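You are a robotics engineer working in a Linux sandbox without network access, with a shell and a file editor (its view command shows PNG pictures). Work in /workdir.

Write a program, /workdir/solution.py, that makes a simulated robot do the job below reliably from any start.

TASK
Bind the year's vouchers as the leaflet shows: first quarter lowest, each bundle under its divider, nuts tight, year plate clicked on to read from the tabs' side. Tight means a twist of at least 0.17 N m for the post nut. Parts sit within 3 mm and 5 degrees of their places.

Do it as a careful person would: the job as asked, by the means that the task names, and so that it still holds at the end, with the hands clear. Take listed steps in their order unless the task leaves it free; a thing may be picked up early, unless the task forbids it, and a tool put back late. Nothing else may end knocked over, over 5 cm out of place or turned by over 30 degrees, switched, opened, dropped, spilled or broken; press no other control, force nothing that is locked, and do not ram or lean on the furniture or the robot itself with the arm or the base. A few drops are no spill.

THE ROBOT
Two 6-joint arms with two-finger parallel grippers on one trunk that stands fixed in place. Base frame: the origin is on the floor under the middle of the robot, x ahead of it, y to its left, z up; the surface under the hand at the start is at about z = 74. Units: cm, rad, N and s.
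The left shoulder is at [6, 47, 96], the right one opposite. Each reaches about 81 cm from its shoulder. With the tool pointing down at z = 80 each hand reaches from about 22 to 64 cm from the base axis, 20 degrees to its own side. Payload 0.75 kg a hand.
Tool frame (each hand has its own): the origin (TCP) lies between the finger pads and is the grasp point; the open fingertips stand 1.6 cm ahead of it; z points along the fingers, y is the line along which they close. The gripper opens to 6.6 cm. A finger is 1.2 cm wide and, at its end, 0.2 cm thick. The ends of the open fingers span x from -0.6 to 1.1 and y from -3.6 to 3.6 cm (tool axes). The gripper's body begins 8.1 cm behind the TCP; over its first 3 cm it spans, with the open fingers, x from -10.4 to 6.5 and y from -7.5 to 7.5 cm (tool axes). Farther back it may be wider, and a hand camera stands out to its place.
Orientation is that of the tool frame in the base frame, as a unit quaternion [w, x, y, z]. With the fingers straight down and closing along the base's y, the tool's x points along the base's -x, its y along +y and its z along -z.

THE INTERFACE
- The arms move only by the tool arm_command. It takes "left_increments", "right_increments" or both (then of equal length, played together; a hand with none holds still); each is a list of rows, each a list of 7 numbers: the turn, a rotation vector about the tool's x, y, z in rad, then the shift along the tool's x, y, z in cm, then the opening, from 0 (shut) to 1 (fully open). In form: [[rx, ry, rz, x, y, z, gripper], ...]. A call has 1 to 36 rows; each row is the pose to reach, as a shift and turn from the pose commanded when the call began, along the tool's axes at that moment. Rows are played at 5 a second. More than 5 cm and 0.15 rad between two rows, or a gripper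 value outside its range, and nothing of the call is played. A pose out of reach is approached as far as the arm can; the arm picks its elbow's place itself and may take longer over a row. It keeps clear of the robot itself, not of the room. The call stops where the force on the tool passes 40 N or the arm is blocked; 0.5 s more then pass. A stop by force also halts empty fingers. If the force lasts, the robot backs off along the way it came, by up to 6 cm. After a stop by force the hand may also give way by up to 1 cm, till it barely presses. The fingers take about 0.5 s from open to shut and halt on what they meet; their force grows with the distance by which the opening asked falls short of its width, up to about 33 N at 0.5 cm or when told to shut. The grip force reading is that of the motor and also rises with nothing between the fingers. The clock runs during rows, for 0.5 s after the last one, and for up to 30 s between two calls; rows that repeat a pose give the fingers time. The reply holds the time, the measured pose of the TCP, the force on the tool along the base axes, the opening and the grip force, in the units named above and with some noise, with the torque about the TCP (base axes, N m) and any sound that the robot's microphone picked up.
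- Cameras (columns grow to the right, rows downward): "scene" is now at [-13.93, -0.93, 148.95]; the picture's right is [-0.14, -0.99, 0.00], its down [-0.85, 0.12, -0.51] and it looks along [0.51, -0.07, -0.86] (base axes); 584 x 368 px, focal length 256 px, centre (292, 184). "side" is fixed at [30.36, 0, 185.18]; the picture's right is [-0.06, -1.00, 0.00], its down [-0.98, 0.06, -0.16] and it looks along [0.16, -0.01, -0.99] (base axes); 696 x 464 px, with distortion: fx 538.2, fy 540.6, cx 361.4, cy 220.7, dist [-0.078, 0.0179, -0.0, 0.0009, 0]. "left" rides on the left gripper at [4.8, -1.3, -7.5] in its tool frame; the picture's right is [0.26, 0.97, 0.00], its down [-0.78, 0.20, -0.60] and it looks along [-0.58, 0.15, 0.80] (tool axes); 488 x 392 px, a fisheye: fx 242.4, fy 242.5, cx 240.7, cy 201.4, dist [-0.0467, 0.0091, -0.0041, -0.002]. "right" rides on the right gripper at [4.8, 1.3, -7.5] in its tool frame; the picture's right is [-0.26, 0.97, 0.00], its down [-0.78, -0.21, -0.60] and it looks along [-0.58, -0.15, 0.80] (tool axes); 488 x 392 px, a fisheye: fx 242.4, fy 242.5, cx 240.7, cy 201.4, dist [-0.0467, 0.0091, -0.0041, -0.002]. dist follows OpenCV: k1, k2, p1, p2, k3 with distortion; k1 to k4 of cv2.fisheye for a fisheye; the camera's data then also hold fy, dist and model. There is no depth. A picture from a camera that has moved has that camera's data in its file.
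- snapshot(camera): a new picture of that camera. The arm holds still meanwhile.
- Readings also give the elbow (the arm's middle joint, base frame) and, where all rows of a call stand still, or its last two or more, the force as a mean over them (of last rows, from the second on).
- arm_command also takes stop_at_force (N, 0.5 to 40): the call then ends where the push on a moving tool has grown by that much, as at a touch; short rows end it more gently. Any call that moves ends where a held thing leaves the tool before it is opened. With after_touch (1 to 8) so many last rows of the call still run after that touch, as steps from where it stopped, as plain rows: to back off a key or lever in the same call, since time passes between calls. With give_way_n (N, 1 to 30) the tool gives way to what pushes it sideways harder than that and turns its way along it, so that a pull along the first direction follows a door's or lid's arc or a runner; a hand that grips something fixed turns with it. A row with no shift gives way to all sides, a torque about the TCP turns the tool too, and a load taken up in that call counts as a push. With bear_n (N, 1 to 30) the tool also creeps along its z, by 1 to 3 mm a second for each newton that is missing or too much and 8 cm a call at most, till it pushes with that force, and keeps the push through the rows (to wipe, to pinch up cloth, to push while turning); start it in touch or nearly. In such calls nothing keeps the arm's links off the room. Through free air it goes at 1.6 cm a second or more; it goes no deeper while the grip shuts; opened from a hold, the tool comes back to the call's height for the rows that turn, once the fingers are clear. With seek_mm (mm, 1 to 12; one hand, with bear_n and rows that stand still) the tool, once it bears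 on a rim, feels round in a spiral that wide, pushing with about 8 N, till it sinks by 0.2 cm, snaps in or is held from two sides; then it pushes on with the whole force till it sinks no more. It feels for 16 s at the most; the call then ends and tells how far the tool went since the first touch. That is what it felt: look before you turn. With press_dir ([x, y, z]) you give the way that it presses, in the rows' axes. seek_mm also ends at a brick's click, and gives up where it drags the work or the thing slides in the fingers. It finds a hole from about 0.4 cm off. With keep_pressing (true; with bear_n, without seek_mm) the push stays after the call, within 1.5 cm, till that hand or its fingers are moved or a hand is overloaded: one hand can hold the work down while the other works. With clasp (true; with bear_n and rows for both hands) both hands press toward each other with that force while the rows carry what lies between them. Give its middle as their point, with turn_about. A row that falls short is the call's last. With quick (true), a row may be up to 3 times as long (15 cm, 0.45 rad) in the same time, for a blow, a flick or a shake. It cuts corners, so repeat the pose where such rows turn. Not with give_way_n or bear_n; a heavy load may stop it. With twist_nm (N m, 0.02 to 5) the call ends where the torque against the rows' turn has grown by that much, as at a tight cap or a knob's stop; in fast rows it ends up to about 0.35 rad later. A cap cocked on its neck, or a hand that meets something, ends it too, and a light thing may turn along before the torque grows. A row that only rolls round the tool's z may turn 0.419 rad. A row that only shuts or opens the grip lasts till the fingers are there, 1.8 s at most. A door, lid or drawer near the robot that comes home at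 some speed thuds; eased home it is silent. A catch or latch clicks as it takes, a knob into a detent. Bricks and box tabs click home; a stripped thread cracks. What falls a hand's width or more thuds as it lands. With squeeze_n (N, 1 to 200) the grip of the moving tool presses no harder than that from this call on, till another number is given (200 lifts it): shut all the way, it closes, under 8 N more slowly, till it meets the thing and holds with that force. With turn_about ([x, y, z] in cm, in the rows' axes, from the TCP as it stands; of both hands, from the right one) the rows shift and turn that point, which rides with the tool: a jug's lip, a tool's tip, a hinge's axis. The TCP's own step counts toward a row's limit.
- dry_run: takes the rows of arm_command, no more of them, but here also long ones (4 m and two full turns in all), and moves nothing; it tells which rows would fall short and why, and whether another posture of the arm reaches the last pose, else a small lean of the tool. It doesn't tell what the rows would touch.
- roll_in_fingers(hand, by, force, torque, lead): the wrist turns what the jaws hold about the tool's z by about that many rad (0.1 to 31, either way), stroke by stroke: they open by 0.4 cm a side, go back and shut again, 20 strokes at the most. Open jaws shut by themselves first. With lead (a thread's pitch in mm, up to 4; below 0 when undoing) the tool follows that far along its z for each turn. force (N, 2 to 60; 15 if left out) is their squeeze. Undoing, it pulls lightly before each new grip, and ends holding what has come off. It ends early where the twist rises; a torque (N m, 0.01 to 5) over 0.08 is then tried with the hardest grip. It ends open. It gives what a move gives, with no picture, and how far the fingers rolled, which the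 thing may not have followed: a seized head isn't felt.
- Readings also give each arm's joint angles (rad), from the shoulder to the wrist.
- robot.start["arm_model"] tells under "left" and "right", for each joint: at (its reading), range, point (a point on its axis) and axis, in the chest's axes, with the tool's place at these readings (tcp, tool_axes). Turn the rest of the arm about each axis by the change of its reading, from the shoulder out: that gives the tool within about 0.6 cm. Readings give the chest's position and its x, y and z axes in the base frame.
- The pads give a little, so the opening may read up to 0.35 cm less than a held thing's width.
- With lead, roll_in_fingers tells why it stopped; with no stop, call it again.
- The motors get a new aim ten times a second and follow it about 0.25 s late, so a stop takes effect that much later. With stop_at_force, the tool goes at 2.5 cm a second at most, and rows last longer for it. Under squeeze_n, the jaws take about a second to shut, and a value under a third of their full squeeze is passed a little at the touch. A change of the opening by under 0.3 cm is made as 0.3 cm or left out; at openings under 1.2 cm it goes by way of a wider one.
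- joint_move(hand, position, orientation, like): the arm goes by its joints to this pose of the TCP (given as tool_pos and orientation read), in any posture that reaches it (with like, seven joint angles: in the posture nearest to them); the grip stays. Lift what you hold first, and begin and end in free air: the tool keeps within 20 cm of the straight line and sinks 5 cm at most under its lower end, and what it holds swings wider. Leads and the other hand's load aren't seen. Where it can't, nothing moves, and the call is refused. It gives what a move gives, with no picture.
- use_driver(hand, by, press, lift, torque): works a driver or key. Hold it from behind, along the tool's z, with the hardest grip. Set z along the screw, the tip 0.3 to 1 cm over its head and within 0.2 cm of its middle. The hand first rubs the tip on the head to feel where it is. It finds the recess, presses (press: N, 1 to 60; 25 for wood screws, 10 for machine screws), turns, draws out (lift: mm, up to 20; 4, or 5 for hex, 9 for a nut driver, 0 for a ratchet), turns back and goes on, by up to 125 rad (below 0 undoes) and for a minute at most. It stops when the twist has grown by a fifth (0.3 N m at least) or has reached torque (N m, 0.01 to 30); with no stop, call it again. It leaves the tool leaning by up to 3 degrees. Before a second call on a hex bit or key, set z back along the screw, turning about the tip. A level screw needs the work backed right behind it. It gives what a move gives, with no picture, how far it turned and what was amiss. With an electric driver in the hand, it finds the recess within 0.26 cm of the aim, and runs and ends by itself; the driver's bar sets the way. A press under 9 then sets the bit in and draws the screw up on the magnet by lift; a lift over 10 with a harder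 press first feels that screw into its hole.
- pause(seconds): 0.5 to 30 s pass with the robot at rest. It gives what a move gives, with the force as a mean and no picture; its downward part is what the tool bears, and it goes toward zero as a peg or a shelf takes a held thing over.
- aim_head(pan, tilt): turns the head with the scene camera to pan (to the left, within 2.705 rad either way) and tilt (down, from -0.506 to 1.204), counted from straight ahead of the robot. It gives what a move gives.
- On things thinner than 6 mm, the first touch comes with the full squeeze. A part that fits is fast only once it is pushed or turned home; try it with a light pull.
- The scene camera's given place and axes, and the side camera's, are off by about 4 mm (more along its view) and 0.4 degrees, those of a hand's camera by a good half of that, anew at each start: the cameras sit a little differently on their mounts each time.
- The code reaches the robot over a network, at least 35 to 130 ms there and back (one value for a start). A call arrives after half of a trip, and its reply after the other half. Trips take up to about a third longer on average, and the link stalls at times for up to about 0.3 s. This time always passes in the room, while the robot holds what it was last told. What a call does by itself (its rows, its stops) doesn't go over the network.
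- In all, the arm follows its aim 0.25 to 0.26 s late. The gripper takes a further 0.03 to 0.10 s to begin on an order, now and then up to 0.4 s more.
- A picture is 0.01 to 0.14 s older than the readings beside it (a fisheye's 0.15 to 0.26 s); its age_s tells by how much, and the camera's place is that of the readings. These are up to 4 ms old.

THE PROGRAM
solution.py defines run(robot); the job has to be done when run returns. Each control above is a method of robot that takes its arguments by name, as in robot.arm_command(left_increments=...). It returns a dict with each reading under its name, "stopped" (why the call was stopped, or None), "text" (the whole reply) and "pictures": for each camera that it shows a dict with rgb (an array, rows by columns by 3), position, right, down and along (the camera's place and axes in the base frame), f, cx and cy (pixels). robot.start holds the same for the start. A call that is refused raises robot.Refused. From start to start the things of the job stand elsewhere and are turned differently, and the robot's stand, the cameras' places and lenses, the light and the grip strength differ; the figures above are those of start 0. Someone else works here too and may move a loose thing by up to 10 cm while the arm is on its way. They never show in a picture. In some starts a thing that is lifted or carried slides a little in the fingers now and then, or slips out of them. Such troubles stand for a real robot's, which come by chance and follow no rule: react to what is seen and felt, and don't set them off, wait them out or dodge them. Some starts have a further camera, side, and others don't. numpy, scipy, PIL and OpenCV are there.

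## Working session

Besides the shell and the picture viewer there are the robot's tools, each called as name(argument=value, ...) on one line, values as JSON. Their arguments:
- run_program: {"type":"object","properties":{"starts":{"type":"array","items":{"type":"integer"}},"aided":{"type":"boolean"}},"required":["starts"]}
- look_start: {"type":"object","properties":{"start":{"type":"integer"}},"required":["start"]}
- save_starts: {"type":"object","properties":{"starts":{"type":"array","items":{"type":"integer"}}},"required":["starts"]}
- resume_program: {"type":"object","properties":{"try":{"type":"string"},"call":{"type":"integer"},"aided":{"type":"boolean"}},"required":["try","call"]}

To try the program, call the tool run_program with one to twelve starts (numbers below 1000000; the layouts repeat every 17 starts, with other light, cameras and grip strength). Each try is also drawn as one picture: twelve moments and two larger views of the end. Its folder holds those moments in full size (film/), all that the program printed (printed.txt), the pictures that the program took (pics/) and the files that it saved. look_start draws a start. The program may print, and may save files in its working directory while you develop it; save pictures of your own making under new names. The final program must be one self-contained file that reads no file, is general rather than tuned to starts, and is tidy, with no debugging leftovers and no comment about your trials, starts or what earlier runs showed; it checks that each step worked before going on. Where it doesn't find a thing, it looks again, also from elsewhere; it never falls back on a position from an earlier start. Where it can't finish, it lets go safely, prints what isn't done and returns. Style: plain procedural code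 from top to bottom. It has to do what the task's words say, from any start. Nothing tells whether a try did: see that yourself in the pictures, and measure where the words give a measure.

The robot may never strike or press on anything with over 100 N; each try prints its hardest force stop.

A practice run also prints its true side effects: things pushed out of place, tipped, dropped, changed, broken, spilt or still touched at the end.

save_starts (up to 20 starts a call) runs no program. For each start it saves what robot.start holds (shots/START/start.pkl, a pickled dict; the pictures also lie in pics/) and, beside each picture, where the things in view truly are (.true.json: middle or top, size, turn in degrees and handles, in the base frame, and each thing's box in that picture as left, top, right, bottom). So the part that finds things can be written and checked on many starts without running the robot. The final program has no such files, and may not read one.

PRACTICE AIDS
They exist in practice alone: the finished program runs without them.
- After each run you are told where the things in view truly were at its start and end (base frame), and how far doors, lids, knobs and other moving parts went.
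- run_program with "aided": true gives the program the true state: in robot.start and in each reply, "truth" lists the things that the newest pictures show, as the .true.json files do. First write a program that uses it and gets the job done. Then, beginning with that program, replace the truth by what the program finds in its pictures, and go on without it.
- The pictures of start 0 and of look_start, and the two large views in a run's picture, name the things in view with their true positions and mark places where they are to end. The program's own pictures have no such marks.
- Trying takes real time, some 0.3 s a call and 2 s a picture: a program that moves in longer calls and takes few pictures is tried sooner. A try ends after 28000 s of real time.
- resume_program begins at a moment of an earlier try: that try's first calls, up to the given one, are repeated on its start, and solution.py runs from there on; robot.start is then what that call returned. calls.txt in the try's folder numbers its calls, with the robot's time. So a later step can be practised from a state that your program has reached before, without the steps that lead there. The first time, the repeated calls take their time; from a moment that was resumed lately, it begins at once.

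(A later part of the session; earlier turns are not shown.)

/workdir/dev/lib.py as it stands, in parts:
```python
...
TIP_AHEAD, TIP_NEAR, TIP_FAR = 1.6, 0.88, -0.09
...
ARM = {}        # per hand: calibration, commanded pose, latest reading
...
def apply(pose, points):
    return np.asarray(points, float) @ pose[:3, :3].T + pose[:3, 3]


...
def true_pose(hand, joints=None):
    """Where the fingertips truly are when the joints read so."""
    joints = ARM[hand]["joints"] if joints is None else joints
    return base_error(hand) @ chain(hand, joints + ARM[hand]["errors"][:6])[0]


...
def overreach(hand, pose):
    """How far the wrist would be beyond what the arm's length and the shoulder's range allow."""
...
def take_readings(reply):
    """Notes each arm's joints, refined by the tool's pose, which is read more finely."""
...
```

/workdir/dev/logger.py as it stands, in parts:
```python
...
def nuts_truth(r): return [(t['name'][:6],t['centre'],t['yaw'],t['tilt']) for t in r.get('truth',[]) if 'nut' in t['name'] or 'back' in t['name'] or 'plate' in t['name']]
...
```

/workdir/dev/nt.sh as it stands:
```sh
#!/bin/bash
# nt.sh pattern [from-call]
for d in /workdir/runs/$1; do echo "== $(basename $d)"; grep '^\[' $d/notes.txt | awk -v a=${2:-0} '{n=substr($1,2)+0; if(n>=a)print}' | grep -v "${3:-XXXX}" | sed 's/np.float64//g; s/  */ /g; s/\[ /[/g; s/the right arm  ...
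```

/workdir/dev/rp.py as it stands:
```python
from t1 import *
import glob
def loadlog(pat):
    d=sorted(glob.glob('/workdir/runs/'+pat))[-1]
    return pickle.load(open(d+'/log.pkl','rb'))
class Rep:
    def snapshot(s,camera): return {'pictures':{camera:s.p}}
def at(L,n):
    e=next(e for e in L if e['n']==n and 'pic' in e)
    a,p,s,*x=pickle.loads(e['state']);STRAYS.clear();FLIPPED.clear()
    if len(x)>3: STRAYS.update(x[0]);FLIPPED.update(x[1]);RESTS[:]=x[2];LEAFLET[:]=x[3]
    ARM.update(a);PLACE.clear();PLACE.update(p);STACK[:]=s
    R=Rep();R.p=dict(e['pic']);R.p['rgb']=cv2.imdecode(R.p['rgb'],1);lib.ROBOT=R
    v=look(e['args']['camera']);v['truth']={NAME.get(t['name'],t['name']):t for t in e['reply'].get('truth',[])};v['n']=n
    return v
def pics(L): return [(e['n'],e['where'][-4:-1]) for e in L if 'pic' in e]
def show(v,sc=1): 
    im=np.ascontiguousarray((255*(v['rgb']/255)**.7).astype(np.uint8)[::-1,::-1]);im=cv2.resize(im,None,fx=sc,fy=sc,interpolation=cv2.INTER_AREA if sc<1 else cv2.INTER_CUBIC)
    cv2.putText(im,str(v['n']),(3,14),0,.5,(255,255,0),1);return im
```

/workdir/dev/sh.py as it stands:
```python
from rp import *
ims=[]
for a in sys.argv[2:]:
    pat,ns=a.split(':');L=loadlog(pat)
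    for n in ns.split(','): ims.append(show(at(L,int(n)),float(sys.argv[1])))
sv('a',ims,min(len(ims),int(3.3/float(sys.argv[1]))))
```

run_program(starts=[24,51,39,35,21,32], aided=true)

```text
start 24: the program ran to its end; ended at 2035 s after 1083 calls; force stops 0; side effects: none; picture: runs/031_start24/film.png
truly, at the start (base frame, cm): binder back middle [37.5, -3.2, 78.1], turned 69.0 degrees; red voucher bundle middle [35.4, -37.4, 74.5], turned -153.0 degrees; first quarter divider middle [45.1, 28.3, 75.3], turned 165.0 degrees; yellow voucher bundle middle [58.6, 3.4, 74.7], turned 163.0 degrees; second quarter divider middle [64.9, 19.2, 75.3], turned 169.0 degrees; green voucher bundle middle [55.7, -16.7, 74.5], turned -179.0 degrees; third quarter divider middle [42.5, 18.5, 75.3], turned 165.0 degrees; blue voucher bundle middle [43.3, -25.0, 74.6], turned -8.0 degrees; fourth quarter divider middle [47.7, 38.2, 75.3], turned 165.0 degrees; binder cover middle [66.7, 28.5, 75.6], turned 169.0 degrees; clamp bar middle [68.0, 35.6, 75.4], turned 169.0 degrees; post nut middle [27.8, -5.2, 74.6], turned -117.0 degrees; post nut middle [55.8, -28.3, 74.6], turned -10.0 degrees; year plate middle [60.3, -9.5, 74.4], turned 79.0 degrees; long card rest middle [45.0, 27.8, 74.6], turned -105.0 degrees; short card rest middle [66.1, 25.6, 74.6], turned -101.0 degrees
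truly, at the end (base frame, cm): binder back middle [28.2, -4.4, 78.1], turned 94.0 degrees; red voucher bundle middle [28.2, -4.4, 75.0], turned 94.0 degrees; first quarter divider middle [28.8, -4.5, 75.7], turned 94.0 degrees; yellow voucher bundle middle [28.3, -4.4, 76.5], turned 94.0 degrees; second quarter divider middle [28.8, -4.5, 77.2], turned 94.0 degrees; green voucher bundle middle [28.3, -4.4, 77.8], turned 94.0 degrees; third quarter divider middle [28.8, -4.3, 78.4], turned 95.0 degrees; blue voucher bundle middle [28.2, -4.5, 79.2], turned 94.0 degrees; fourth quarter divider middle [28.8, -4.3, 79.9], turned 95.0 degrees; binder cover middle [28.2, -4.4, 80.5], turned 94.0 degrees; clamp bar middle [26.5, -4.5, 80.7], turned 94.0 degrees; post nut middle [26.7, -8.1, 81.6], turned 56.0 degrees; post nut middle [26.2, -1.1, 81.5], turned -137.0 degrees; year plate middle [29.5, -4.3, 80.9], turned 94.0 degrees; long card rest middle [45.0, 27.8, 74.6], turned -105.0 degrees
The vouchers are bound: all layers are on, both nuts are tight and the plate has snapped on.

start 51: the program ran to its end; ended at 1755 s after 877 calls; force stops 0; side effects: none; picture: runs/031_start51/film.png
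truly, at the start (base frame, cm): binder back middle [48.3, -9.2, 78.1], turned -88.0 degrees; red voucher bundle middle [42.3, -38.3, 74.5], turned 47.0 degrees; first quarter divider middle [42.8, 15.8, 75.3], turned 177.0 degrees; yellow voucher bundle middle [61.9, -5.7, 74.7], turned 169.0 degrees; second quarter divider middle [64.9, 11.0, 75.3], turned -178.0 degrees; green voucher bundle middle [62.1, -24.5, 74.5], turned 75.0 degrees; third quarter divider middle [42.2, 5.6, 75.3], turned 177.0 degrees; blue voucher bundle middle [34.0, -10.1, 74.6], turned -42.0 degrees; fourth quarter divider middle [43.4, 26.0, 75.3], turned 177.0 degrees; binder cover middle [64.7, 20.5, 75.6], turned -178.0 degrees; clamp bar middle [64.5, 27.7, 75.4], turned -178.0 degrees; post nut middle [60.9, -45.7, 74.6], turned -90.0 degrees; post nut middle [48.8, -24.0, 74.6], turned -176.0 degrees; year plate middle [66.4, -48.6, 74.4], turned 35.0 degrees; long card rest middle [42.7, 15.3, 74.6], turned -93.0 degrees; short card rest middle [64.8, 17.5, 74.6], turned -88.0 degrees
truly, at the end (base frame, cm): binder back middle [26.3, -1.6, 78.1], turned 83.0 degrees; red voucher bundle middle [26.3, -1.6, 75.0], turned 83.0 degrees; first quarter divider middle [26.8, -1.7, 75.7], turned 83.0 degrees; yellow voucher bundle middle [26.3, -1.5, 76.5], turned 83.0 degrees; second quarter divider middle [26.8, -1.6, 77.2], turned 83.0 degrees; green voucher bundle middle [26.4, -1.6, 77.8], turned 83.0 degrees; third quarter divider middle [26.9, -1.7, 78.4], turned 83.0 degrees; blue voucher bundle middle [26.4, -1.6, 79.2], turned 83.0 degrees; fourth quarter divider middle [26.9, -1.7, 79.9], turned 83.0 degrees; binder cover middle [26.4, -1.6, 80.5], turned 83.0 degrees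; clamp bar middle [24.6, -1.4, 80.6], turned 83.0 degrees; post nut middle [24.1, -4.8, 81.6], turned -168.0 degrees; post nut middle [25.0, 2.1, 81.5], turned 8.0 degrees; year plate middle [27.7, -1.8, 80.9], turned 81.0 degrees; long card rest middle [42.7, 15.3, 74.6], turned -93.0 degrees
The vouchers are bound: all layers are on, both nuts are tight and the plate has snapped on.

start 39: the program ran to its end; ended at 2032 s after 981 calls; force stops 0; side effects: none; picture: runs/031_start39/film.png
truly, at the start (base frame, cm): binder back middle [44.0, -2.7, 78.1], turned 162.0 degrees; red voucher bundle middle [44.5, -41.1, 74.5], turned 171.0 degrees; first quarter divider middle [41.5, 23.6, 75.3], turned 170.0 degrees; yellow voucher bundle middle [47.1, -21.8, 74.7], turned -20.0 degrees; second quarter divider middle [64.5, 15.0, 75.3], turned -177.0 degrees; green voucher bundle middle [64.9, -42.2, 74.5], turned -140.0 degrees; third quarter divider middle [39.7, 13.6, 75.3], turned 170.0 degrees; blue voucher bundle middle [62.1, -9.6, 74.6], turned 110.0 degrees; fourth quarter divider middle [43.3, 33.7, 75.3], turned 170.0 degrees; binder cover middle [64.0, 24.5, 75.6], turned -177.0 degrees; clamp bar middle [63.6, 31.7, 75.4], turned -177.0 degrees; post nut middle [59.3, -21.0, 74.6], turned 61.0 degrees; post nut middle [68.8, -22.1, 74.6], turned 107.0 degrees; year plate middle [76.4, -33.5, 74.4], turned -21.0 degrees; long card rest middle [41.4, 23.1, 74.6], turned -100.0 degrees; short card rest middle [64.1, 21.5, 74.6], turned -87.0 degrees
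truly, at the end (base frame, cm): binder back middle [28.3, -1.4, 78.1], turned 82.0 degrees; red voucher bundle middle [28.2, -1.5, 75.0], turned 82.0 degrees; first quarter divider middle [28.9, -1.4, 75.7], turned 82.0 degrees; yellow voucher bundle middle [28.3, -1.4, 76.5], turned 83.0 degrees; second quarter divider middle [28.8, -1.5, 77.3], turned 83.0 degrees; green voucher bundle middle [28.2, -1.5, 77.8], turned 83.0 degrees; third quarter divider middle [28.8, -1.4, 78.4], turned 82.0 degrees; blue voucher bundle middle [28.2, -1.5, 79.2], turned 83.0 degrees; fourth quarter divider middle [28.8, -1.5, 79.9], turned 83.0 degrees; binder cover middle [28.4, -1.3, 80.5], turned 83.0 degrees; clamp bar middle [26.5, -1.1, 80.7], turned -97.0 degrees; post nut middle [26.0, -4.6, 81.6], turned -27.0 degrees; post nut middle [26.9, 2.3, 81.6], turned -53.0 degrees; year plate middle [29.6, -1.5, 80.9], turned 83.0 degrees; long card rest middle [41.4, 23.1, 74.6], turned -100.0 degrees
The vouchers are bound: all layers are on, both nuts are tight and the plate has snapped on.

start 35: the program ran to its end; ended at 1822 s after 902 calls; force stops 0; side effects: none; picture: runs/031_start35/film.png
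truly, at the start (base frame, cm): binder back middle [37.2, 4.8, 78.1], turned -146.0 degrees; red voucher bundle middle [35.2, -26.0, 74.5], turned 87.0 degrees; first quarter divider middle [38.6, 32.6, 75.3], turned -157.0 degrees; yellow voucher bundle middle [48.0, -10.0, 74.7], turned -3.0 degrees; second quarter divider middle [65.0, 25.6, 75.3], turned 180.0 degrees; green voucher bundle middle [77.1, -34.5, 74.5], turned 114.0 degrees; third quarter divider middle [42.5, 23.1, 75.3], turned -157.0 degrees; blue voucher bundle middle [63.2, -10.0, 74.6], turned 52.0 degrees; fourth quarter divider middle [34.7, 42.0, 75.3], turned -157.0 degrees; binder cover middle [65.0, 35.0, 75.6], turned 180.0 degrees; clamp bar middle [65.0, 42.2, 75.4], turned 180.0 degrees; post nut middle [60.1, -24.2, 74.6], turned -31.0 degrees; post nut middle [30.9, -6.1, 74.6], turned -160.0 degrees; year plate middle [60.1, 8.0, 74.4], turned 133.0 degrees; long card rest middle [38.8, 32.0, 74.6], turned -67.0 degrees; short card rest middle [65.0, 32.0, 74.6], turned -90.0 degrees
truly, at the end (base frame, cm): binder back middle [26.6, 5.0, 78.1], turned 89.0 degrees; red voucher bundle middle [26.5, 4.9, 75.0], turned 89.0 degrees; first quarter divider middle [27.2, 4.9, 75.7], turned 89.0 degrees; yellow voucher bundle middle [26.6, 5.0, 76.5], turned 89.0 degrees; second quarter divider middle [27.1, 4.9, 77.2], turned 89.0 degrees; green voucher bundle middle [26.6, 4.9, 77.8], turned 89.0 degrees; third quarter divider middle [27.1, 5.0, 78.4], turned 89.0 degrees; blue voucher bundle middle [26.6, 5.0, 79.2], turned 90.0 degrees; fourth quarter divider middle [27.1, 4.9, 79.9], turned 89.0 degrees; binder cover middle [26.6, 4.9, 80.5], turned 89.0 degrees; clamp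 bar middle [24.8, 5.0, 80.6], turned 89.0 degrees; post nut middle [24.8, 8.5, 81.5], turned -103.0 degrees; post nut middle [24.7, 1.5, 81.6], turned 49.0 degrees; year plate middle [27.9, 4.9, 80.9], turned 89.0 degrees; long card rest middle [38.8, 32.0, 74.6], turned -67.0 degrees; short card rest middle [65.0, 32.0, 74.6], turned -90.0 degrees
The vouchers are bound: all layers are on, both nuts are tight and the plate has snapped on.

start 21: the program ran to its end; ended at 1690 s after 770 calls; force stops 0; side effects: none; picture: runs/031_start21/film.png
truly, at the start (base frame, cm): binder back middle [47.3, 11.1, 78.1], turned 4.0 degrees; red voucher bundle middle [37.3, -32.3, 74.5], turned -127.0 degrees; first quarter divider middle [41.1, 35.1, 75.3], turned -177.0 degrees; yellow voucher bundle middle [42.1, -4.9, 74.7], turned -1.0 degrees; second quarter divider middle [66.9, 27.7, 75.3], turned 170.0 degrees; green voucher bundle middle [66.4, 9.9, 74.5], turned 88.0 degrees; third quarter divider middle [41.6, 24.9, 75.3], turned -177.0 degrees; blue voucher bundle middle [45.7, -16.9, 74.6], turned 4.0 degrees; fourth quarter divider middle [40.6, 45.3, 75.3], turned -177.0 degrees; binder cover middle [68.5, 37.0, 75.6], turned 170.0 degrees; clamp bar middle [69.8, 44.1, 75.4], turned 170.0 degrees; post nut middle [60.2, 0.4, 74.6], turned 12.0 degrees; post nut middle [68.0, -28.7, 74.6], turned 20.0 degrees; year plate middle [53.5, -42.2, 74.4], turned 106.0 degrees; long card rest middle [41.1, 34.5, 74.6], turned -87.0 degrees; short card rest middle [68.0, 34.0, 74.6], turned -100.0 degrees
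truly, at the end (base frame, cm): binder back middle [27.2, -1.1, 78.1], turned 90.0 degrees; red voucher bundle middle [27.2, -1.2, 75.0], turned 90.0 degrees; first quarter divider middle [27.7, -1.0, 75.7], turned 90.0 degrees; yellow voucher bundle middle [27.2, -1.2, 76.5], turned 90.0 degrees; second quarter divider middle [27.8, -1.1, 77.3], turned 90.0 degrees; green voucher bundle middle [27.2, -1.1, 77.9], turned 90.0 degrees; third quarter divider middle [27.8, -1.0, 78.5], turned 91.0 degrees; blue voucher bundle middle [27.2, -1.2, 79.2], turned 90.0 degrees; fourth quarter divider middle [27.7, -1.1, 79.9], turned 90.0 degrees; binder cover middle [27.3, -1.0, 80.5], turned 90.0 degrees; clamp bar middle [25.4, -1.2, 80.7], turned 89.0 degrees; post nut middle [25.4, -4.6, 81.6], turned -164.0 degrees; post nut middle [74.3, -27.7, 74.6], turned 39.0 degrees; year plate middle [53.5, -42.2, 74.4], turned 106.0 degrees; long card rest middle [41.1, 34.5, 74.6], turned -87.0 degrees
Stopped: the second nut can't be taken. Not done: second nut, plate.

start 32: the program ran to its end; ended at 3056 s after 1561 calls; force stops 0; side effects: ledger year is still touched; picture: runs/031_start32/film.png
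truly, at the start (base frame, cm): binder back middle [42.2, -3.4, 78.1], turned -44.0 degrees; red voucher bundle middle [43.3, -27.2, 74.5], turned -3.0 degrees; first quarter divider middle [43.6, 28.5, 75.3], turned 163.0 degrees; yellow voucher bundle middle [68.2, -16.0, 74.7], turned 64.0 degrees; second quarter divider middle [65.2, 30.2, 75.3], turned -177.0 degrees; green voucher bundle middle [66.0, 6.5, 74.5], turned -145.0 degrees; third quarter divider middle [40.5, 18.7, 75.3], turned 163.0 degrees; blue voucher bundle middle [48.7, -16.6, 74.6], turned -1.0 degrees; fourth quarter divider middle [46.6, 38.2, 75.3], turned 163.0 degrees; binder cover middle [64.8, 39.7, 75.6], turned -177.0 degrees; clamp bar middle [64.4, 46.9, 75.4], turned -177.0 degrees; post nut middle [31.6, -7.1, 74.6], turned -102.0 degrees; post nut middle [57.2, -42.1, 74.6], turned 31.0 degrees; year plate middle [70.2, -31.1, 74.4], turned 102.0 degrees; long card rest middle [43.4, 27.9, 74.6], turned -107.0 degrees
truly, at the end (base frame, cm): binder back middle [26.6, 5.8, 78.1], turned 93.0 degrees; red voucher bundle middle [26.6, 5.9, 75.0], turned 93.0 degrees; first quarter divider middle [27.2, 5.7, 75.7], turned 93.0 degrees; yellow voucher bundle middle [26.6, 5.7, 76.5], turned 93.0 degrees; second quarter divider middle [27.2, 5.9, 77.2], turned 94.0 degrees; green voucher bundle middle [26.6, 5.9, 77.8], turned 94.0 degrees; third quarter divider middle [27.2, 5.9, 78.4], turned 94.0 degrees; blue voucher bundle middle [26.6, 5.7, 79.2], turned 93.0 degrees; fourth quarter divider middle [27.2, 5.9, 79.9], turned 93.0 degrees; binder cover middle [26.7, 5.8, 80.5], turned 93.0 degrees; clamp bar middle [24.9, 5.7, 80.6], turned 93.0 degrees; post nut middle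 [25.0, 2.2, 81.5], turned 82.0 degrees; post nut middle [24.6, 9.2, 81.5], turned -60.0 degrees; year plate middle [28.0, 5.9, 81.4], turned 93.0 degrees; long card rest middle [43.4, 27.9, 74.6], turned -107.0 degrees; short card rest middle [64.9, 36.7, 74.6], turned -87.0 degrees
Stopped: practice time is over. Not done: plate.
s over')
                                 ^^^^^^^^^^^^^^^^^^^^^^^^^^^^^^^^^^^^^^^^^^
SystemError: practice time is over
```

```bash
cd /workdir && dev/nt.sh '031_start21' 640 'pegs\|hover\| in \|grip\|fast\|slow' | tail -40; dev/nt.sh '031_start32' 0 'pegs\|hover\| in \|grip\|fast\|slow\|CHECK\|down\|seated' | tail -70
```

```text
== 031_start21
[648] DONE first nut None ([27.2, -1.1, 78.1], 90.0, 0)
[648] CHECKPOINT first nut t=1996
[717] locate second nut [74.99 -27.73 75.3 0. 0. ] None
[717] drag left second nut [-10.92 7.94] [74.99 -27.73 75.3 0. 0. ]
[717] RECOVER the second nut can't be taken
[725] locate second nut [75.04 -27.7 75.3 0. 0. ] None
[725] RECOVER the second nut can't be taken
[733] locate second nut [75.03 -27.71 75.3 0. 0. ] None
[733] RECOVER the second nut can't be taken
[741] locate second nut [75.01 -27.7 75.3 0. 0. ] None
[741] RECOVER the second nut can't be taken
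[749] locate second nut [74.93 -27.75 75.3 0. 0. ] None
[749] RECOVER the second nut can't be taken
[757] locate second nut [75.02 -27.72 75.3 0. 0. ] None
[757] RECOVER the second nut can't be taken
[765] locate second nut [75.01 -27.71 75.3 0. 0. ] None
[765] RECOVER the second nut can't be taken
[765] Traceback (most recent call last):
[770] END t=2208 cpu=82
== 031_start32
[44] take right back lean 0.00 off -0.4 True 5.97 [42.13 -3.83 74.52 -43.88 0. ]
[60] DONE back ([26.8, 4.5, 78.1], 91.0, 0) ([26.8, 4.5, 78.1], 91.0, 0)
[68] take right red bundle lean 0.00 off 0.4 True 5.62 [42.87 -27.58 75.11 -3.09 0. ]
[107] locate red bundle [26.73 4.34 75.49 90.47 0. ] ([26.9, 4.6, 75.0], 91.0, 0)
[115] take right red bundle lean 0.00 off 0.4 True 5.62 [26.74 4.35 75.5 90.23 0. ]
[121] DONE red bundle ([26.8, 4.6, 75.0], 90.0, 0) ([26.9, 4.5, 78.1], 90.0, 0)
[126] take left red divider lean 0.00 off 0.4 False 6.59 [43.38 27.76 75.41 162.15 0. ]
[134] take left red divider lean 0.15 off -0.4 True 5.64 [43.41 27.73 75.44 162.13 0. ]
[155] DONE red divider ([27.5, 4.5, 75.7], 90.0, 0) ([26.9, 4.5, 78.1], 90.0, 0)
[168] take right yellow bundle lean 0.72 off -0.7 True 5.64 [67.89 -16.56 75.42 63.84 0. ]
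[194] take right yellow bundle lean 0.00 off 0.4 True 5.64 [56.17 -30.1 75.41 -15.35 0. ]
[234] DONE yellow bundle ([26.8, 4.3, 76.5], 90.0, 0) ([26.8, 4.4, 78.1], 90.0, 0)
[247] take left yellow divider lean 0.15 off 0.7 True 5.64 [65.2 29.44 75.49 -177.57 0. ]
[269] RECOVER the yellow divider is not seen on the stack
[332] locate yellow divider [26.55 3.91 77.59 90.01 0. ] ([27.4, 4.4, 77.3], 90.0, 0)
[349] take right yellow divider lean 0.00 off 1.5 True 5.67 [26.58 4.23 77.4 89.56 0. ]
[355] DONE yellow divider ([27.3, 4.4, 77.3], 90.0, 0) ([26.8, 4.4, 78.1], 90.0, 0)
[369] drag left green bundle [-12.84 4.17] [63.89 14.83 75.15 -164.85 0. ]
[381] take left green bundle lean 0.60 off -0.3 True 5.62 [63.95 14.81 75.08 -165.11 0. ]
[402] locate green bundle [56.02 17.96 75.2 116.43 0. ] ([56.2, 18.2, 74.5], 116.0, 0)
[416] take left green bundle lean 0.00 off -0.4 True 5.62 [56.12 18. 75.01 115.85 0. ]
[436] DONE green bundle ([26.8, 4.5, 77.9], 91.0, 0) ([26.8, 4.4, 78.1], 90.0, 0)
[446] take left green divider lean 0.00 off -1.5 True 5.64 [40.29 18. 75.4 162.11 0. ]
[458] locate green divider [39.47 16.68 75.41 154.07 0. ] ([39.8, 17.3, 75.3], 155.0, 0)
[467] take left green divider lean 0.00 off -1.5 True 5.64 [39.47 16.63 75.38 154.02 0. ]
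[490] DONE green divider ([27.3, 4.5, 78.5], 90.0, 0) ([26.8, 4.4, 78.1], 90.0, 0)
[504] take right blue bundle lean 0.00 off 0.4 True 5.62 [48.41 -16.91 75.29 -1.49 0. ]
[525] DONE blue bundle ([26.8, 4.3, 79.2], 90.0, 0) ([26.8, 4.4, 78.1], 90.0, 0)
[538] take left blue divider lean 0.00 off -0.4 True 5.64 [46.51 37.52 75.43 162.21 0. ]
[555] DONE blue divider ([27.3, 4.5, 80.0], 90.0, 0) ([26.8, 4.4, 78.1], 90.0, 0)
[569] take left cover lean 0.15 off -0.4 True 5.7 [64.77 39.44 75.65 -177.6 0. ]
[586] DONE cover ([26.7, 4.5, 80.5], 91.0, 0) ([26.8, 4.4, 78.1], 90.0, 0)
[595] locate bar [64.71 46.8 75.1 1.68 4.32] ([64.4, 46.9, 75.4], -177.0, 0)
[595] drag left bar [-0.93 2.85] [64.71 46.8 75.1 1.68 4.32]
[598] take left bar lean 0.00 off 0.4 False 6.59 [64.39 46.64 75.91 -177.62 0. ]
[603] take left bar lean 0.30 off -0.4 False 6.59 [64.46 46.62 75.85 2.36 0. ]
[618] take left bar lean 0.45 off 0.4 True 1.51 [64.48 46.63 75.83 2.36 0. ]
[633] RECOVER the bar is not seen on the stack
[701] locate bar [56.56 -39.03 80.16 -82.74 62.81] ([25.1, 4.3, 81.4], 91.0, 0)
[792] locate TROUBLE the bar is nowhere to be seen
[792] take TROUBLE the bar is nowhere to be seen
[792] RECOVER the bar is nowhere to be seen
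[812] locate bar [56.66 -38.57 81.07 -83.78 62.86] ([25.1, 4.3, 81.4], 91.0, 0)
[816] take right bar lean 0.00 off -0.4 False 6.59 [74.15 -18.18 80.65 -120.32 11.18]
[854] locate bar [52.39 -42.21 80.18 -4.86 56.09] ([25.1, 4.3, 81.4], 91.0, 0)
[854] drag right bar [-8.49 -6.17] [52.39 -42.21 80.18 -4.86 56.09]
[909] locate bar [33.49 -1.31 80.02 69.93 43.34] ([25.1, 4.3, 81.4], 91.0, 0)
[909] take right bar lean 0.45 off 0.4 False 6.59 [33.49 -1.31 80.02 69.93 43.34]
[914] take right bar lean 0.30 off -0.4 False 6.59 [24.72 4.4 81.29 -89.63 0. ]
[925] take right bar lean 0.00 off -0.4 True 1.51 [24.9 4.06 81.47 -89.74 0. ]
[931] DONE bar ([25.1, 4.4, 80.7], 90.0, 0) ([26.8, 4.4, 78.1], 90.0, 0)
[941] take right first nut lean 0.00 off 0.0 True 2.4 [31.39 -7.34 75.29 0. 0. ]
[1122] RECOVER the first nut does not come tight
[1214] DONE first nut None ([27.2, 4.3, 78.1], 100.0, 0)
[1229] take right second nut lean 0.00 off 0.0 True 2.4 [56.69 -42.51 75.29 0. 0. ]
[1482] DONE second nut None ([26.6, 5.8, 78.1], 93.0, 0)
[1514] locate plate [69.93 -31.5 74.9 101.41 0. ] ([70.2, -31.1, 74.4], 102.0, 0)
[1514] take right plate lean 0.00 off -0.4 False 6.59 [69.93 -31.5 74.9 101.41 0. ]
[1523] take right plate lean 0.45 off -0.0 True 4.32 [69.81 -31.5 74.91 101.49 0. ]
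[1549] take right plate lean 0.00 off 0.4 True 1.92 [56.02 -33.17 74.89 71.22 0. ]
[1561] Traceback (most recent call last):
[1561] Traceback (most recent call last):
[1561] END t=4501 cpu=119
```

```bash
cd /workdir && dev/nt.sh '031_start21' 0 'pegs\|hover\| in \|grip\|fast\|slow\|CHECK\|down\|seated' | head -48 | tail -22; cd dev; python3 - <<'EOF'
from rp import *
L=loadlog('031_start21')
last=None
for e in L:
    if 'pic' in e and e['n']>420:
        t=[x[1] for x in nuts_truth(e['reply']) if x[0]=='post n'] if 0 else [x['centre'] for x in e['reply'].get('truth',[]) if 'nut' in x['name'] and x['centre'][0]>35]
        if t and t!=last: print(e['n'],e['where'][-4:-1],t)
        last=t
EOF
```

```text
[415] locate first nut [75.31 -28.34 75.3 0. 0. ] None
[415] drag right first nut [-13.35 -9.7 ] [75.31 -28.34 75.3 0. 0. ]
[426] drag right first nut [-13.35 -9.7 ] [75.05 -28.15 75.3 0. 0. ]
[440] drag right first nut [-12.14 -8.82] [74.94 -27.71 75.3 0. 0. ]
[440] RECOVER the first nut can't be taken
[449] locate first nut [75.07 -27.68 75.3 0. 0. ] None
[449] RECOVER the first nut can't be taken
[457] locate first nut [75.02 -27.7 75.3 0. 0. ] None
[457] RECOVER the first nut can't be taken
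[465] locate first nut [75.04 -27.7 75.3 0. 0. ] None
[465] RECOVER the first nut can't be taken
[476] RECOVER the first nut is not seen on its post
[501] locate first nut [60.94 0.37 75.3 0. 0. ] None
[515] drag left first nut [-8.82 12.14] [51.69 12.49 75.3 0. 0. ]
[535] take left first nut lean 0.00 off 0.0 True 2.34 [51.71 12.54 75.3 0. 0. ]
[648] DONE first nut None ([27.2, -1.1, 78.1], 90.0, 0)
[717] locate second nut [74.99 -27.73 75.3 0. 0. ] None
[717] drag left second nut [-10.92 7.94] [74.99 -27.73 75.3 0. 0. ]
[717] RECOVER the second nut can't be taken
[725] locate second nut [75.04 -27.7 75.3 0. 0. ] None
[725] RECOVER the second nut can't be taken
[733] locate second nut [75.03 -27.71 75.3 0. 0. ] None
426 ['g', 'drag', 'confirm_place'] [[60.2, 0.4, 74.6], [74.4, -28.1, 74.6]]
440 ['g', 'drag', 'confirm_place'] [[60.2, 0.4, 74.6], [74.3, -27.7, 74.6]]
515 ['g', 'drag', 'confirm_place'] [[51.0, 12.4, 74.6], [74.3, -27.7, 74.6]]
539 ['add_nut', 'thread', 'aim_at_pegs'] [[74.3, -27.7, 74.6]]
```

```bash
cd /workdir && for s in 24 51 39 35; do dev/nt.sh "031_start$s" 0 'pegs\|hover\| in \|grip\|fast\|slow\|CHECK\|down\|seated\|DONE\|True' | cut -c1-130; done
```

```text
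== 031_start24
[596] RECOVER the first nut does not come tight
[684] RECOVER the first nut does not come tight
[924] RECOVER the second nut is not seen on its post
[944] locate second nut [29.14 3.78 75.3 -0. 0. ] None
[944] RECOVER the second nut can't be taken
[1058] seek ['the right tool went since the first touch: [-0.63, -0.52, -0.2]'] [9.3 11. 7.4] 0.674 0.183 ([29.3, -4.4, 81.1], 94.
[1065] plate [-1.75 -4.35 4.69 0.89] ([29.5, -4.4, 81.0], 93.0, 0)
[1071] press 8 [] [-0.6 -0.7 8. ] ([29.5, -4.4, 81.0], 93.0, 0)
[1072] press 14 [] [-0.9 -1.5 14. ] ([29.5, -4.4, 81.0], 93.0, 0)
[1073] press 20 ['snap'] [-3.5 -6.4 21.1] ([29.5, -4.4, 81.0], 93.0, 0)
[1077] plate [-1.12 -3.51 4.17 -0.26] ([29.5, -4.3, 80.9], 94.0, 0)
[1083] END t=3922 cpu=47
== 031_start51
[155] drag left yellow bundle [-7.13 -2.32] [55.34 -6.55 75.49 172.98 0. ]
[183] RECOVER the place for the yellow bundle can't be made out
[202] locate yellow bundle [47.11 -9.15 75.49 -137.57 0. ] ([47.3, -9.5, 74.7], -138.0, 0)
[513] locate first nut [60.92 -45.34 75.3 0. 0. ] None
[513] take right first nut lean 0.00 off 0.0 False 6.6 [60.92 -45.34 75.3 0. 0. ]
[520] locate first nut [60.94 -45.27 75.3 0. 0. ] None
[520] take right first nut lean 0.00 off 0.0 False 6.6 [60.94 -45.27 75.3 0. 0. ]
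[848] seek ['the right tool went since the first touch: [-0.23, -0.73, -0.26]'] [1.9 -0.8 10.8] 0.496 0.225 ([27.6, -1.9, 81.0], 8
[855] plate [-3.33 -5.84 0.6 0.19] ([27.7, -1.8, 81.0], 81.0, 0)
[864] press 8 [] [-1.8 -1.5 8. ] ([27.7, -1.8, 81.0], 81.0, 0)
[865] press 14 [] [-2.9 -3.8 14.3] ([27.7, -1.8, 81.0], 81.0, 0)
[866] press 20 ['snap'] [-4.1 -7.4 21.2] ([27.7, -1.8, 81.0], 81.0, 0)
[870] plate [-2.7 -5.26 0.42 -1.34] ([27.7, -1.8, 80.9], 81.0, 0)
[877] END t=3170 cpu=43
== 031_start39
[132] RECOVER the red divider has left the fingers
[143] locate red divider [32.43 -1.24 75.59 78.39 21.62] ([32.9, -1.6, 75.3], 79.0, 21)
[225] take TROUBLE the fingers missed the yellow divider
[225] RECOVER the fingers missed the yellow divider
[239] locate yellow divider [64.32 16.18 75.53 -179.98 0. ] ([64.3, 16.2, 75.3], 180.0, 0)
[362] drag right blue bundle [-8.49 6.17] [55.21 -4.52 75.35 112.66 0. ]
[446] RECOVER the blue divider is not seen on the stack
[503] locate blue divider [28.64 -0.56 80.96 85.96 15.6 ] ([29.1, -0.9, 80.7], 86.0, 16)
[516] take TROUBLE the fingers missed the blue divider
[516] RECOVER the fingers missed the blue divider
[563] take left bar lean 0.15 off 0.4 False 6.6 [63.57 32.12 75.72 2.87 0. ]
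[639] locate first nut [54.35 -20.12 75.3 0. 0. ] None
[925] drag right plate [-9.99 -3.24] [66.71 -36.13 74.89 -19.57 0. ]
[955] seek ['the right tool went since the first touch: [-0.2, -0.47, -0.02]'] [-0.3 -2.1 8.7] 0.34 0.314 ([29.6, -1.5, 81.0], 82.
[962] plate [-0.58 -4.57 1.42 -0.06] ([29.6, -1.5, 81.0], 82.0, 0)
[969] press 8 [] [-0.2 -0.4 8.9] ([29.6, -1.5, 81.0], 82.0, 0)
[970] press 14 [] [-2.1 -1.2 13.6] ([29.6, -1.5, 81.0], 82.0, 0)
[971] press 20 ['snap'] [-3.4 -5.6 20.1] ([29.6, -1.5, 81.0], 82.0, 0)
[975] plate [-0.51 -4.26 0.81 -1.2 ] ([29.6, -1.5, 80.9], 83.0, 0)
[981] END t=2953 cpu=53
== 031_start35
[173] locate yellow bundle [42.59 -17. 75.37 -9.89 0. ] ([41.9, -17.3, 74.7], -10.0, 0)
[173] take right yellow bundle lean 0.00 off 0.4 False 6.6 [42.59 -17. 75.37 -9.89 0. ]
[260] drag right green bundle [-14.27 -4.64] [63.87 -38.37 75. 115.69 0. ]
[349] locate blue bundle [63.94 -9.57 75.31 52.29 0. ] ([63.2, -10.0, 74.6], 52.0, 0)
[349] take right blue bundle lean 0.60 off 0.3 False 6.6 [63.94 -9.57 75.31 52.29 0. ]
[450] locate bar [65.27 42.93 75.61 0.37 0. ] ([65.0, 42.2, 75.4], 180.0, 0)
[450] take left bar lean 0.15 off -0.4 False 6.6 [65.27 42.93 75.61 0.37 0. ]
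[453] take left bar lean 0.00 off -0.6 False 6.6 [65.13 42.91 75.77 -179.8 0. ]
[878] seek ['the left tool went since the first touch: [-0.43, 0.65, 0.01]'] [2.7 0.6 10. ] 0.681 0.111 ([27.9, 5.0, 81.0], 89.0, 
[885] plate [1.6 4.97 4.03 1.14] ([27.9, 5.0, 81.0], 89.0, 0)
[890] press 8 [] [-0.5 1.9 7.5] ([27.9, 5.0, 81.0], 89.0, 0)
[891] press 14 [] [-2.3 4. 14.6] ([27.9, 5.0, 81.0], 89.0, 0)
[892] press 20 ['snap'] [-2.8 6.7 20.6] ([27.9, 5.0, 81.0], 89.0, 0)
[896] plate [1.83 4.91 3.75 0.15] ([27.9, 4.9, 80.9], 89.0, 0)
[902] END t=2911 cpu=41
```

```bash
cd /workdir && dev/nt.sh '031_start21' 340 'pegs\|hover\| in \|grip\|fast\|slow\|CHECK\|down\|seated' | head -12; cd dev; python3 - <<'EOF'
from rp import *
L=loadlog('031_start21')
last=None
for e in L:
    if 370<e['n']<416:
        t=[x['centre'] for x in e['reply'].get('truth',[]) if 'nut' in x['name'] and x['centre'][1]<-15]
        r=e['reply']
        print(e['n'],e['call'][:4],e['where'][-5:-1],t,*( [np.array(r['right_tool_pos']),np.array(r['right_force']),r['right_finger_gap'],r.get('heard') or ''] if 'right_tool_pos' in r else []))
EOF
```

```text
== 031_start21
[355] DONE cover ([27.3, -0.9, 80.5], 91.0, 0) ([27.3, -1.0, 78.1], 91.0, 0)
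[361] locate bar [70.36 44.24 75.68 169.96 0. ] ([69.8, 44.1, 75.4], 170.0, 0)
[375] take left bar lean 0.30 off -0.4 True 1.52 [70.26 44.32 75.72 169.91 0. ]
[400] DONE bar ([25.5, -1.1, 80.7], 90.0, 0) ([27.3, -1.0, 78.1], 91.0, 0)
[407] take right first nut lean 0.45 off 0.3 False 6.59 [75.3 -28.39 75.3 0. 0. ]
[415] locate first nut [75.31 -28.34 75.3 0. 0. ] None
[415] drag right first nut [-13.35 -9.7 ] [75.31 -28.34 75.3 0. 0. ]
[426] drag right first nut [-13.35 -9.7 ] [75.05 -28.15 75.3 0. 0. ]
[440] drag right first nut [-12.14 -8.82] [74.94 -27.71 75.3 0. 0. ]
[440] RECOVER the first nut can't be taken
[449] locate first nut [75.07 -27.68 75.3 0. 0. ] None
371 arm_ ['fetch', 'g', 'take', 'settle'] [[68.0, -28.7, 74.6]] [ 29.34 -46.6   96.57] [ 0.  -0.3 -0.4] 6.59 
372 arm_ ['fetch', 'g', 'take', 'settle'] [[68.0, -28.7, 74.6]] [ 29.34 -46.6   96.57] [-0.8  0.5  0. ] 6.59 
373 arm_ ['take', 'lower', 'glide', 'follow'] [[68.0, -28.7, 74.6]] [ 29.34 -46.6   96.57] [ 0.3 -0.5  0. ] 6.59 
374 arm_ ['g', 'take', 'lower', 'follow'] [[68.0, -28.7, 74.6]] [ 29.34 -46.6   96.57] [-0.1  1.   0.2] 6.59 
375 arm_ ['fetch', 'g', 'take', 'set_grip'] [[68.0, -28.7, 74.6]] [ 29.34 -46.6   96.57] [ 0.4 -0.4 -0.9] 6.59 
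376 arm_ ['aim_at_pegs', 'travel', 'rise', 'follow'] [[68.0, -28.7, 74.6]] [ 29.34 -46.6   96.57] [-0.4 -0.7 -0.1] 6.59 
377 arm_ ['aim_at_pegs', 'travel', 'rise', 'follow'] [[68.0, -28.7, 74.6]] [ 29.34 -46.6   96.57] [ 0.6  0.2 -0.9] 6.59 
378 arm_ ['thread', 'aim_at_pegs', 'travel', 'follow'] [[68.0, -28.7, 74.6]] [ 29.34 -46.6   96.57] [-0.5  0.3 -0.3] 6.59 
379 snap ['carry_out', 'add_layer', 'thread', 'aim_at_pegs'] [[68.0, -28.7, 74.6]]
380 arm_ ['add_layer', 'thread', 'aim_at_pegs', 'follow'] [[68.0, -28.7, 74.6]] [ 29.34 -46.6   96.57] [-0.2  0.2 -0.6] 6.59 
381 arm_ ['thread', 'aim_at_pegs', 'settle', 'follow'] [[68.0, -28.7, 74.6]] [ 29.34 -46.6   96.57] [0.2 0.  0.6] 6.59 
382 arm_ ['add_layer', 'thread', 'aim_at_pegs', 'settle'] [[68.0, -28.7, 74.6]] [ 29.34 -46.6   96.57] [-0.8  0.7  0.9] 6.59 
383 arm_ ['add_layer', 'thread', 'aim_at_pegs', 'settle'] [[68.0, -28.7, 74.6]] [ 29.34 -46.6   96.57] [0.  0.5 0.3] 6.59 
384 arm_ ['add_layer', 'thread', 'aim_at_pegs', 'settle'] [[68.0, -28.7, 74.6]] [ 29.34 -46.6   96.57] [ 0.5 -0.1 -0.7] 6.59 
385 arm_ ['add_layer', 'thread', 'aim_at_pegs', 'settle'] [[68.0, -28.7, 74.6]] [ 29.34 -46.6   96.57] [ 0.7 -0.9  0.3] 6.59 
386 arm_ ['add_layer', 'thread', 'aim_at_pegs', 'settle'] [[68.0, -28.7, 74.6]] [ 29.34 -46.6   96.57] [ 0.1 -0.6 -0.3] 6.59 
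387 snap ['carry_out', 'add_layer', 'thread', 'aim_at_pegs'] [[68.0, -28.7, 74.6]]
388 arm_ ['thread', 'aim_at_pegs', 'settle', 'follow'] [[68.0, -28.7, 74.6]] [ 29.34 -46.6   96.57] [ 0.2 -0.6  0.3] 6.59 
389 arm_ ['add_layer', 'thread', 'aim_at_pegs', 'settle'] [[68.0, -28.7, 74.6]] [ 29.34 -46.6   96.57] [0.6 0.  0.3] 6.59 
390 arm_ ['add_layer', 'thread', 'aim_at_pegs', 'settle'] [[68.0, -28.7, 74.6]] [ 29.34 -46.6   96.57] [-0.5  0.1  0.9] 6.59 
391 arm_ ['add_layer', 'thread', 'aim_at_pegs', 'settle'] [[68.0, -28.7, 74.6]] [ 29.34 -46.6   96.57] [-0.2  0.   0.6] 6.59 
392 snap ['carry_out', 'add_layer', 'thread', 'aim_at_pegs'] [[68.0, -28.7, 74.6]]
393 arm_ ['add_layer', 'thread', 'goes_over_posts', 'follow'] [[68.0, -28.7, 74.6]] [ 29.34 -46.6   96.57] [-0.4  0.2 -0.4] 6.59 
394 snap ['carry_out', 'add_layer', 'thread', 'goes_over_posts'] [[68.0, -28.7, 74.6]]
395 arm_ ['add_layer', 'lower', 'glide', 'follow'] [[68.0, -28.7, 74.6]] [ 29.34 -46.6   96.57] [-0.1 -0.1  0.8] 6.59 
396 arm_ ['carry_out', 'add_layer', 'let_go', 'set_grip'] [[68.0, -28.7, 74.6]] [ 29.34 -46.6   96.57] [ 0.1 -0.9 -0.4] 6.59 
397 arm_ ['add_layer', 'let_go', 'rise', 'follow'] [[68.0, -28.7, 74.6]] [ 29.34 -46.6   96.57] [ 0.  -0.3  0.2] 6.59 
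398 arm_ ['add_layer', 'let_go', 'rise', 'follow'] [[68.0, -28.7, 74.6]] [ 29.34 -46.6   96.57] [ 0.3  0.1 -0.5] 6.59 
399 arm_ ['run', 'carry_out', 'add_layer', 'set_grip'] [[68.0, -28.7, 74.6]] [ 29.34 -46.6   96.57] [ 0.5 -0.4  0. ] 6.59 
400 snap ['logged', 'run', 'carry_out', 'add_layer'] [[68.0, -28.7, 74.6]]
401 arm_ ['use', 'park', 'travel', 'follow'] [[68.0, -28.7, 74.6]] [ 29.34 -46.6   96.57] [-0.5 -0.7 -0.4] 6.59 
402 arm_ ['use', 'park', 'travel', 'follow'] [[68.0, -28.7, 74.6]] [ 29.34 -46.6   96.57] [-0.1 -0.4  0.3] 6.59 
403 arm_ ['g', 'take', 'travel', 'follow'] [[68.0, -28.7, 74.6]] [ 67.46 -29.53  86.33] [-8.3 -2.   0.4] 6.59 
404 arm_ ['fetch', 'g', 'take', 'set_grip'] [[68.0, -28.7, 74.6]] [ 67.47 -29.52  86.34] [-7.6 -1.7  0.1] 6.59 
405 snap ['fetch', 'g', 'take', 'confirm_place'] [[68.0, -28.7, 74.6]]
406 arm_ ['fetch', 'g', 'take', 'follow'] [[74.6, -28.4, 74.6]] [ 68.15 -29.38  79.37] [1.4 0.1 1.5] 6.59 
407 snap ['fetch', 'g', 'take', 'confirm_place'] [[74.6, -28.4, 74.6]]
408 arm_ ['drag', 'travel', 'rise', 'follow'] [[74.6, -28.4, 74.6]] [ 67.66 -29.28  84.57] [ 2.6  0.6 -2.1] 6.59 
409 arm_ ['drag', 'travel', 'rise', 'follow'] [[74.6, -28.4, 74.6]] [ 67.56 -29.3   87.23] [ 0.4  0.2 -2.6] 6.59 
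410 arm_ ['g', 'drag', 'travel', 'follow'] [[74.6, -28.4, 74.6]] [ 74.54 -28.66  88.84] [-8.  -2.9  0.4] 6.59 
411 arm_ ['fetch', 'g', 'drag', 'set_grip'] [[74.6, -28.4, 74.6]] [ 74.56 -28.66  88.85] [-8.3 -2.1  0.5] 6.59 
412 snap ['fetch', 'g', 'drag', 'confirm_place'] [[74.6, -28.4, 74.6]]
413 arm_ ['confirm_place', 'g', 'locate', 'set_grip'] [[74.6, -28.4, 74.6]] [ 74.58 -28.66  88.87] [-8.  -1.4  0. ] 6.59 
414 arm_ ['g', 'locate', 'travel', 'follow'] [[74.6, -28.4, 74.6]] [ 61.94 -31.97  89.61] [-3.4 -1.2 -0.1] 6.59 
415 snap ['drag', 'confirm_place', 'g', 'locate'] [[74.6, -28.4, 74.6]]
```

```bash
cd /workdir/dev; python3 - <<'EOF'
from rp import *
L=loadlog('031_start21')
for e in L:
    if 415<e['n']<441 or 503<e['n']<516:
        t=[x['centre'] for x in e['reply'].get('truth',[]) if 'nut' in x['name'] and (x['centre'][1]<-15)==(e['n']<500)]
        r=e['reply'];h='right' if e['n']<500 else 'left'
        if 'pic' in e: ARM.update(pickle.loads(e['state'])[0]);print(e['n'],'PIC',pickle.loads(e['state'])[1]['first nut'][:3,3]);continue
        take_readings(r);T=true_pose(h)
        print(e['n'],e['where'][-3:-1],t,apply(T,(TIP_NEAR,0,0)),'lean %.2f'%np.arccos(-T[2,2]),'ov %.1f'%overreach(h,T),np.array(r[h+'_force']),r[h+'_finger_gap'],[x[:90] for x in r['text'].split('\n') if not x.startswith(('left_','right_','chest','head','time'))])
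EOF
python3 sh.py 1.0 031_start21:405,407,412,415,418,426
```

```text
Traceback (most recent call last):
  File "<stdin>", line 8, in <module>
  File "/workdir/dev/lib.py", line 239, in take_readings
    ARM[hand].update(joints=joints + np.linalg.lstsq(slopes, miss, rcond=None)[0], gap=reply[hand + "_finger_gap"],
    ~~~^^^^^^
KeyError: 'left'
```

View /workdir/pics/a.png

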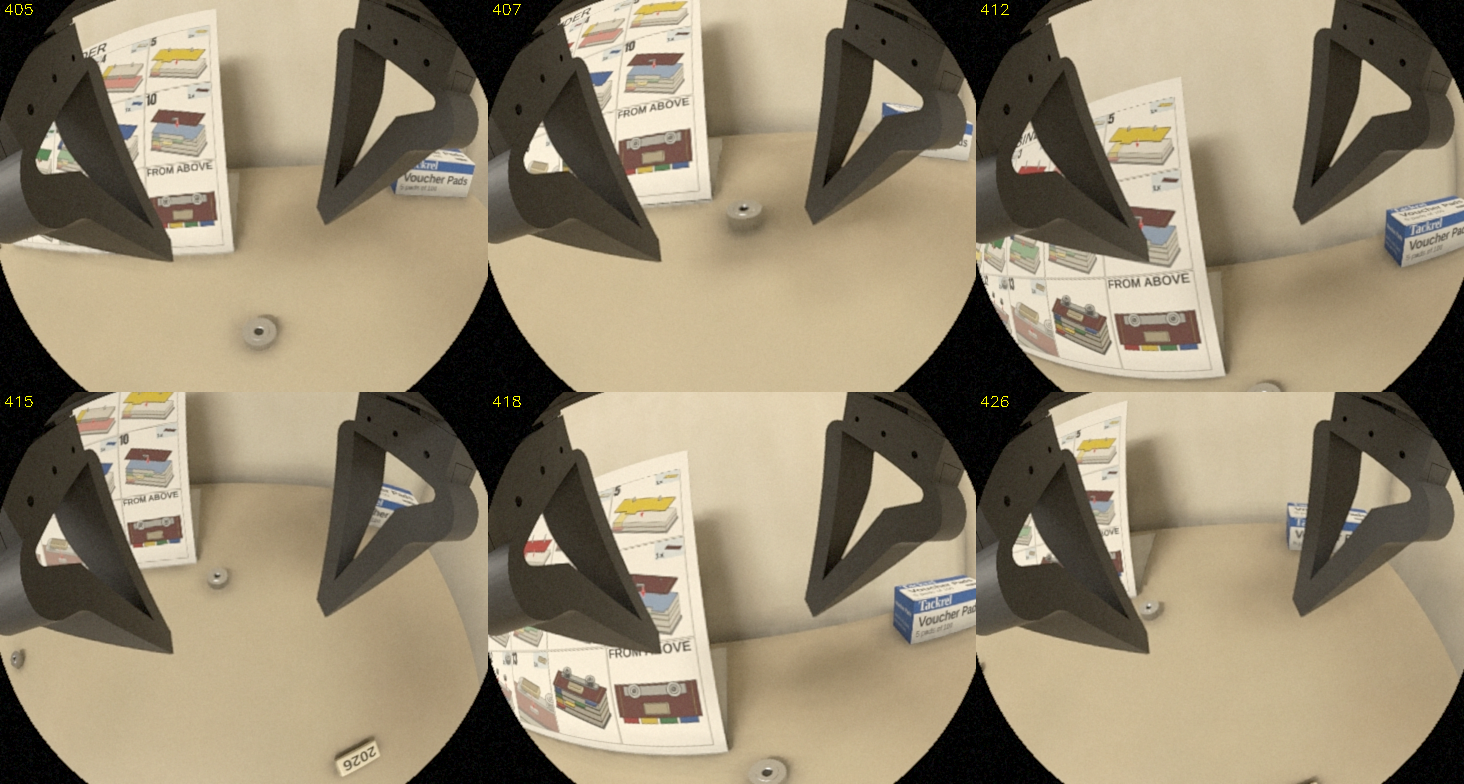

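```bash
cd /workdir/dev; cat > tl.py <<'EOF'
# tl.py RUN hand from to [thing]: timeline of the true fingertip pose
from rp import *
L=loadlog(sys.argv[1]);h=sys.argv[2];a,b=int(sys.argv[3]),int(sys.argv[4]);th=sys.argv[5] if len(sys.argv)>5 else None
for e in L:
    if 'pic' in e and e['n']<=b: st=pickle.loads(e['state']);ARM.update(st[0])
    if not a<=e['n']<=b: continue
    r=e['reply']
    if 'pic' in e:
        print(e['n'],'PIC',e['where'][-3:-1],[(x['centre'],x['yaw'],x['tilt']) for x in r.get('truth',[]) if th and th in x['name']]);continue
    take_readings(r);T=true_pose(h)
    print(e['n'],'/'.join(e['where'][-4:-1]),T[:3,3].round(2),'lean %.2f'%np.arccos(-T[2,2]),'ov %.1f'%overreach(h,T),np.array(r[h+'_force']),r[h+'_finger_gap'],*[x[:70] for x in r['text'].split('\n') if not x.startswith(('left_','right_','chest','head','time')) and 'allow' not in x])
EOF
python3 tl.py 031_start21 right 416 440 nut | cut -c1-190
```

```text
416 drag/travel/follow [ 76.06 -28.15  86.45] lean 0.75 ov -1.6 [1.1 1.3 1.9] 6.59
417 g/drag/set_grip [ 75.99 -28.15  86.29] lean 0.75 ov -1.7 [ 3.8 -0.2  1.5] 6.59
418 PIC ['drag', 'confirm_place'] [([60.2, 0.4, 74.6], 12.0, 0), ([74.6, -28.4, 74.6], 21.0, 0)]
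419 g/drag/set_grip [ 75.86 -28.29  85.78] lean 0.74 ov -1.8 [-1.3 -0.5  0.5] 0.06
420 g/drag/follow [ 76.04 -28.19  79.28] lean 0.75 ov -1.7 [-0.9 -0.3  1.9] 0.06
421 drag/settle/follow [ 75.8  -28.2   76.29] lean 0.75 ov -1.1 [-3.8 -0.7  1. ] 0.06
422 drag/bear_down/follow [ 63.07 -36.83  74.34] lean 0.32 ov -8.3 [7.7 3.4 2.2] 0.08
423 drag/rise/follow [ 62.35 -38.    84.34] lean 0.28 ov -7.9 [-0.6  0.4 -2.3] 0.06
424 drag/rise/follow [ 62.38 -37.98  86.  ] lean 0.28 ov -7.7 [ 0.8 -0.6 -2.3] 0.06
425 g/drag/set_grip [ 62.49 -37.94  86.32] lean 0.28 ov -7.5 [-1.2 -0.1 -1.9] 6.57
426 PIC ['drag', 'confirm_place'] [([60.2, 0.4, 74.6], 12.0, 0), ([74.4, -28.1, 74.6], 29.0, 0)]
427 g/drag/travel [ 62.36 -37.94  85.79] lean 0.27 ov -7.5 [-0.7 -0.3  1.2] 6.57
428 drag/travel/follow [ 75.48 -28.31  85.31] lean 0.73 ov -2.1 [-1.7 -1.   0.5] 6.57
429 g/drag/set_grip [ 75.48 -28.3   85.3 ] lean 0.73 ov -2.1 [-2.6 -1.1 -0.2] 6.57
430 PIC ['drag', 'confirm_place'] [([60.2, 0.4, 74.6], 12.0, 0), ([74.4, -28.1, 74.6], 29.0, 0)]
431 g/drag/set_grip [ 75.47 -28.24  85.26] lean 0.73 ov -2.1 [-2.3  0.1  1.1] 0.1
432 g/drag/follow [ 76.   -27.99  79.63] lean 0.76 ov -1.8 [ 1.8 -0.2  1.7] 0.1
433 drag/settle/follow [ 75.52 -27.97  76.08] lean 0.75 ov -1.2 [-2.1 -0.7  3.1] 0.1
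434 g/drag/settle [ 75.69 -27.74  76.4 ] lean 0.75 ov -1.1 [-0.8 -0.1  0.9] 0.1
435 g/drag/settle [ 75.76 -28.12  76.32] lean 0.75 ov -1.1 [-2.6 -0.2  1.5] 0.1
436 drag/bear_down/follow [ 63.83 -35.57  74.34] lean 0.32 ov -7.2 [8.2 3.4 2.2] 0.0
437 drag/rise/follow [ 63.18 -37.02  84.15] lean 0.27 ov -6.8 [-1.2  0.  -2.9] 0.0
438 drag/rise/follow [ 63.21 -37.04  86.08] lean 0.27 ov -6.5 [ 0.4 -0.2 -2.8] 0.0
439 g/drag/set_grip [ 63.3  -37.01  86.51] lean 0.27 ov -6.3 [-2.2 -0.8 -2.7] 6.59
440 PIC ['drag', 'confirm_place'] [([60.2, 0.4, 74.6], 12.0, 0), ([74.3, -27.7, 74.6], 39.0, 0)]
```

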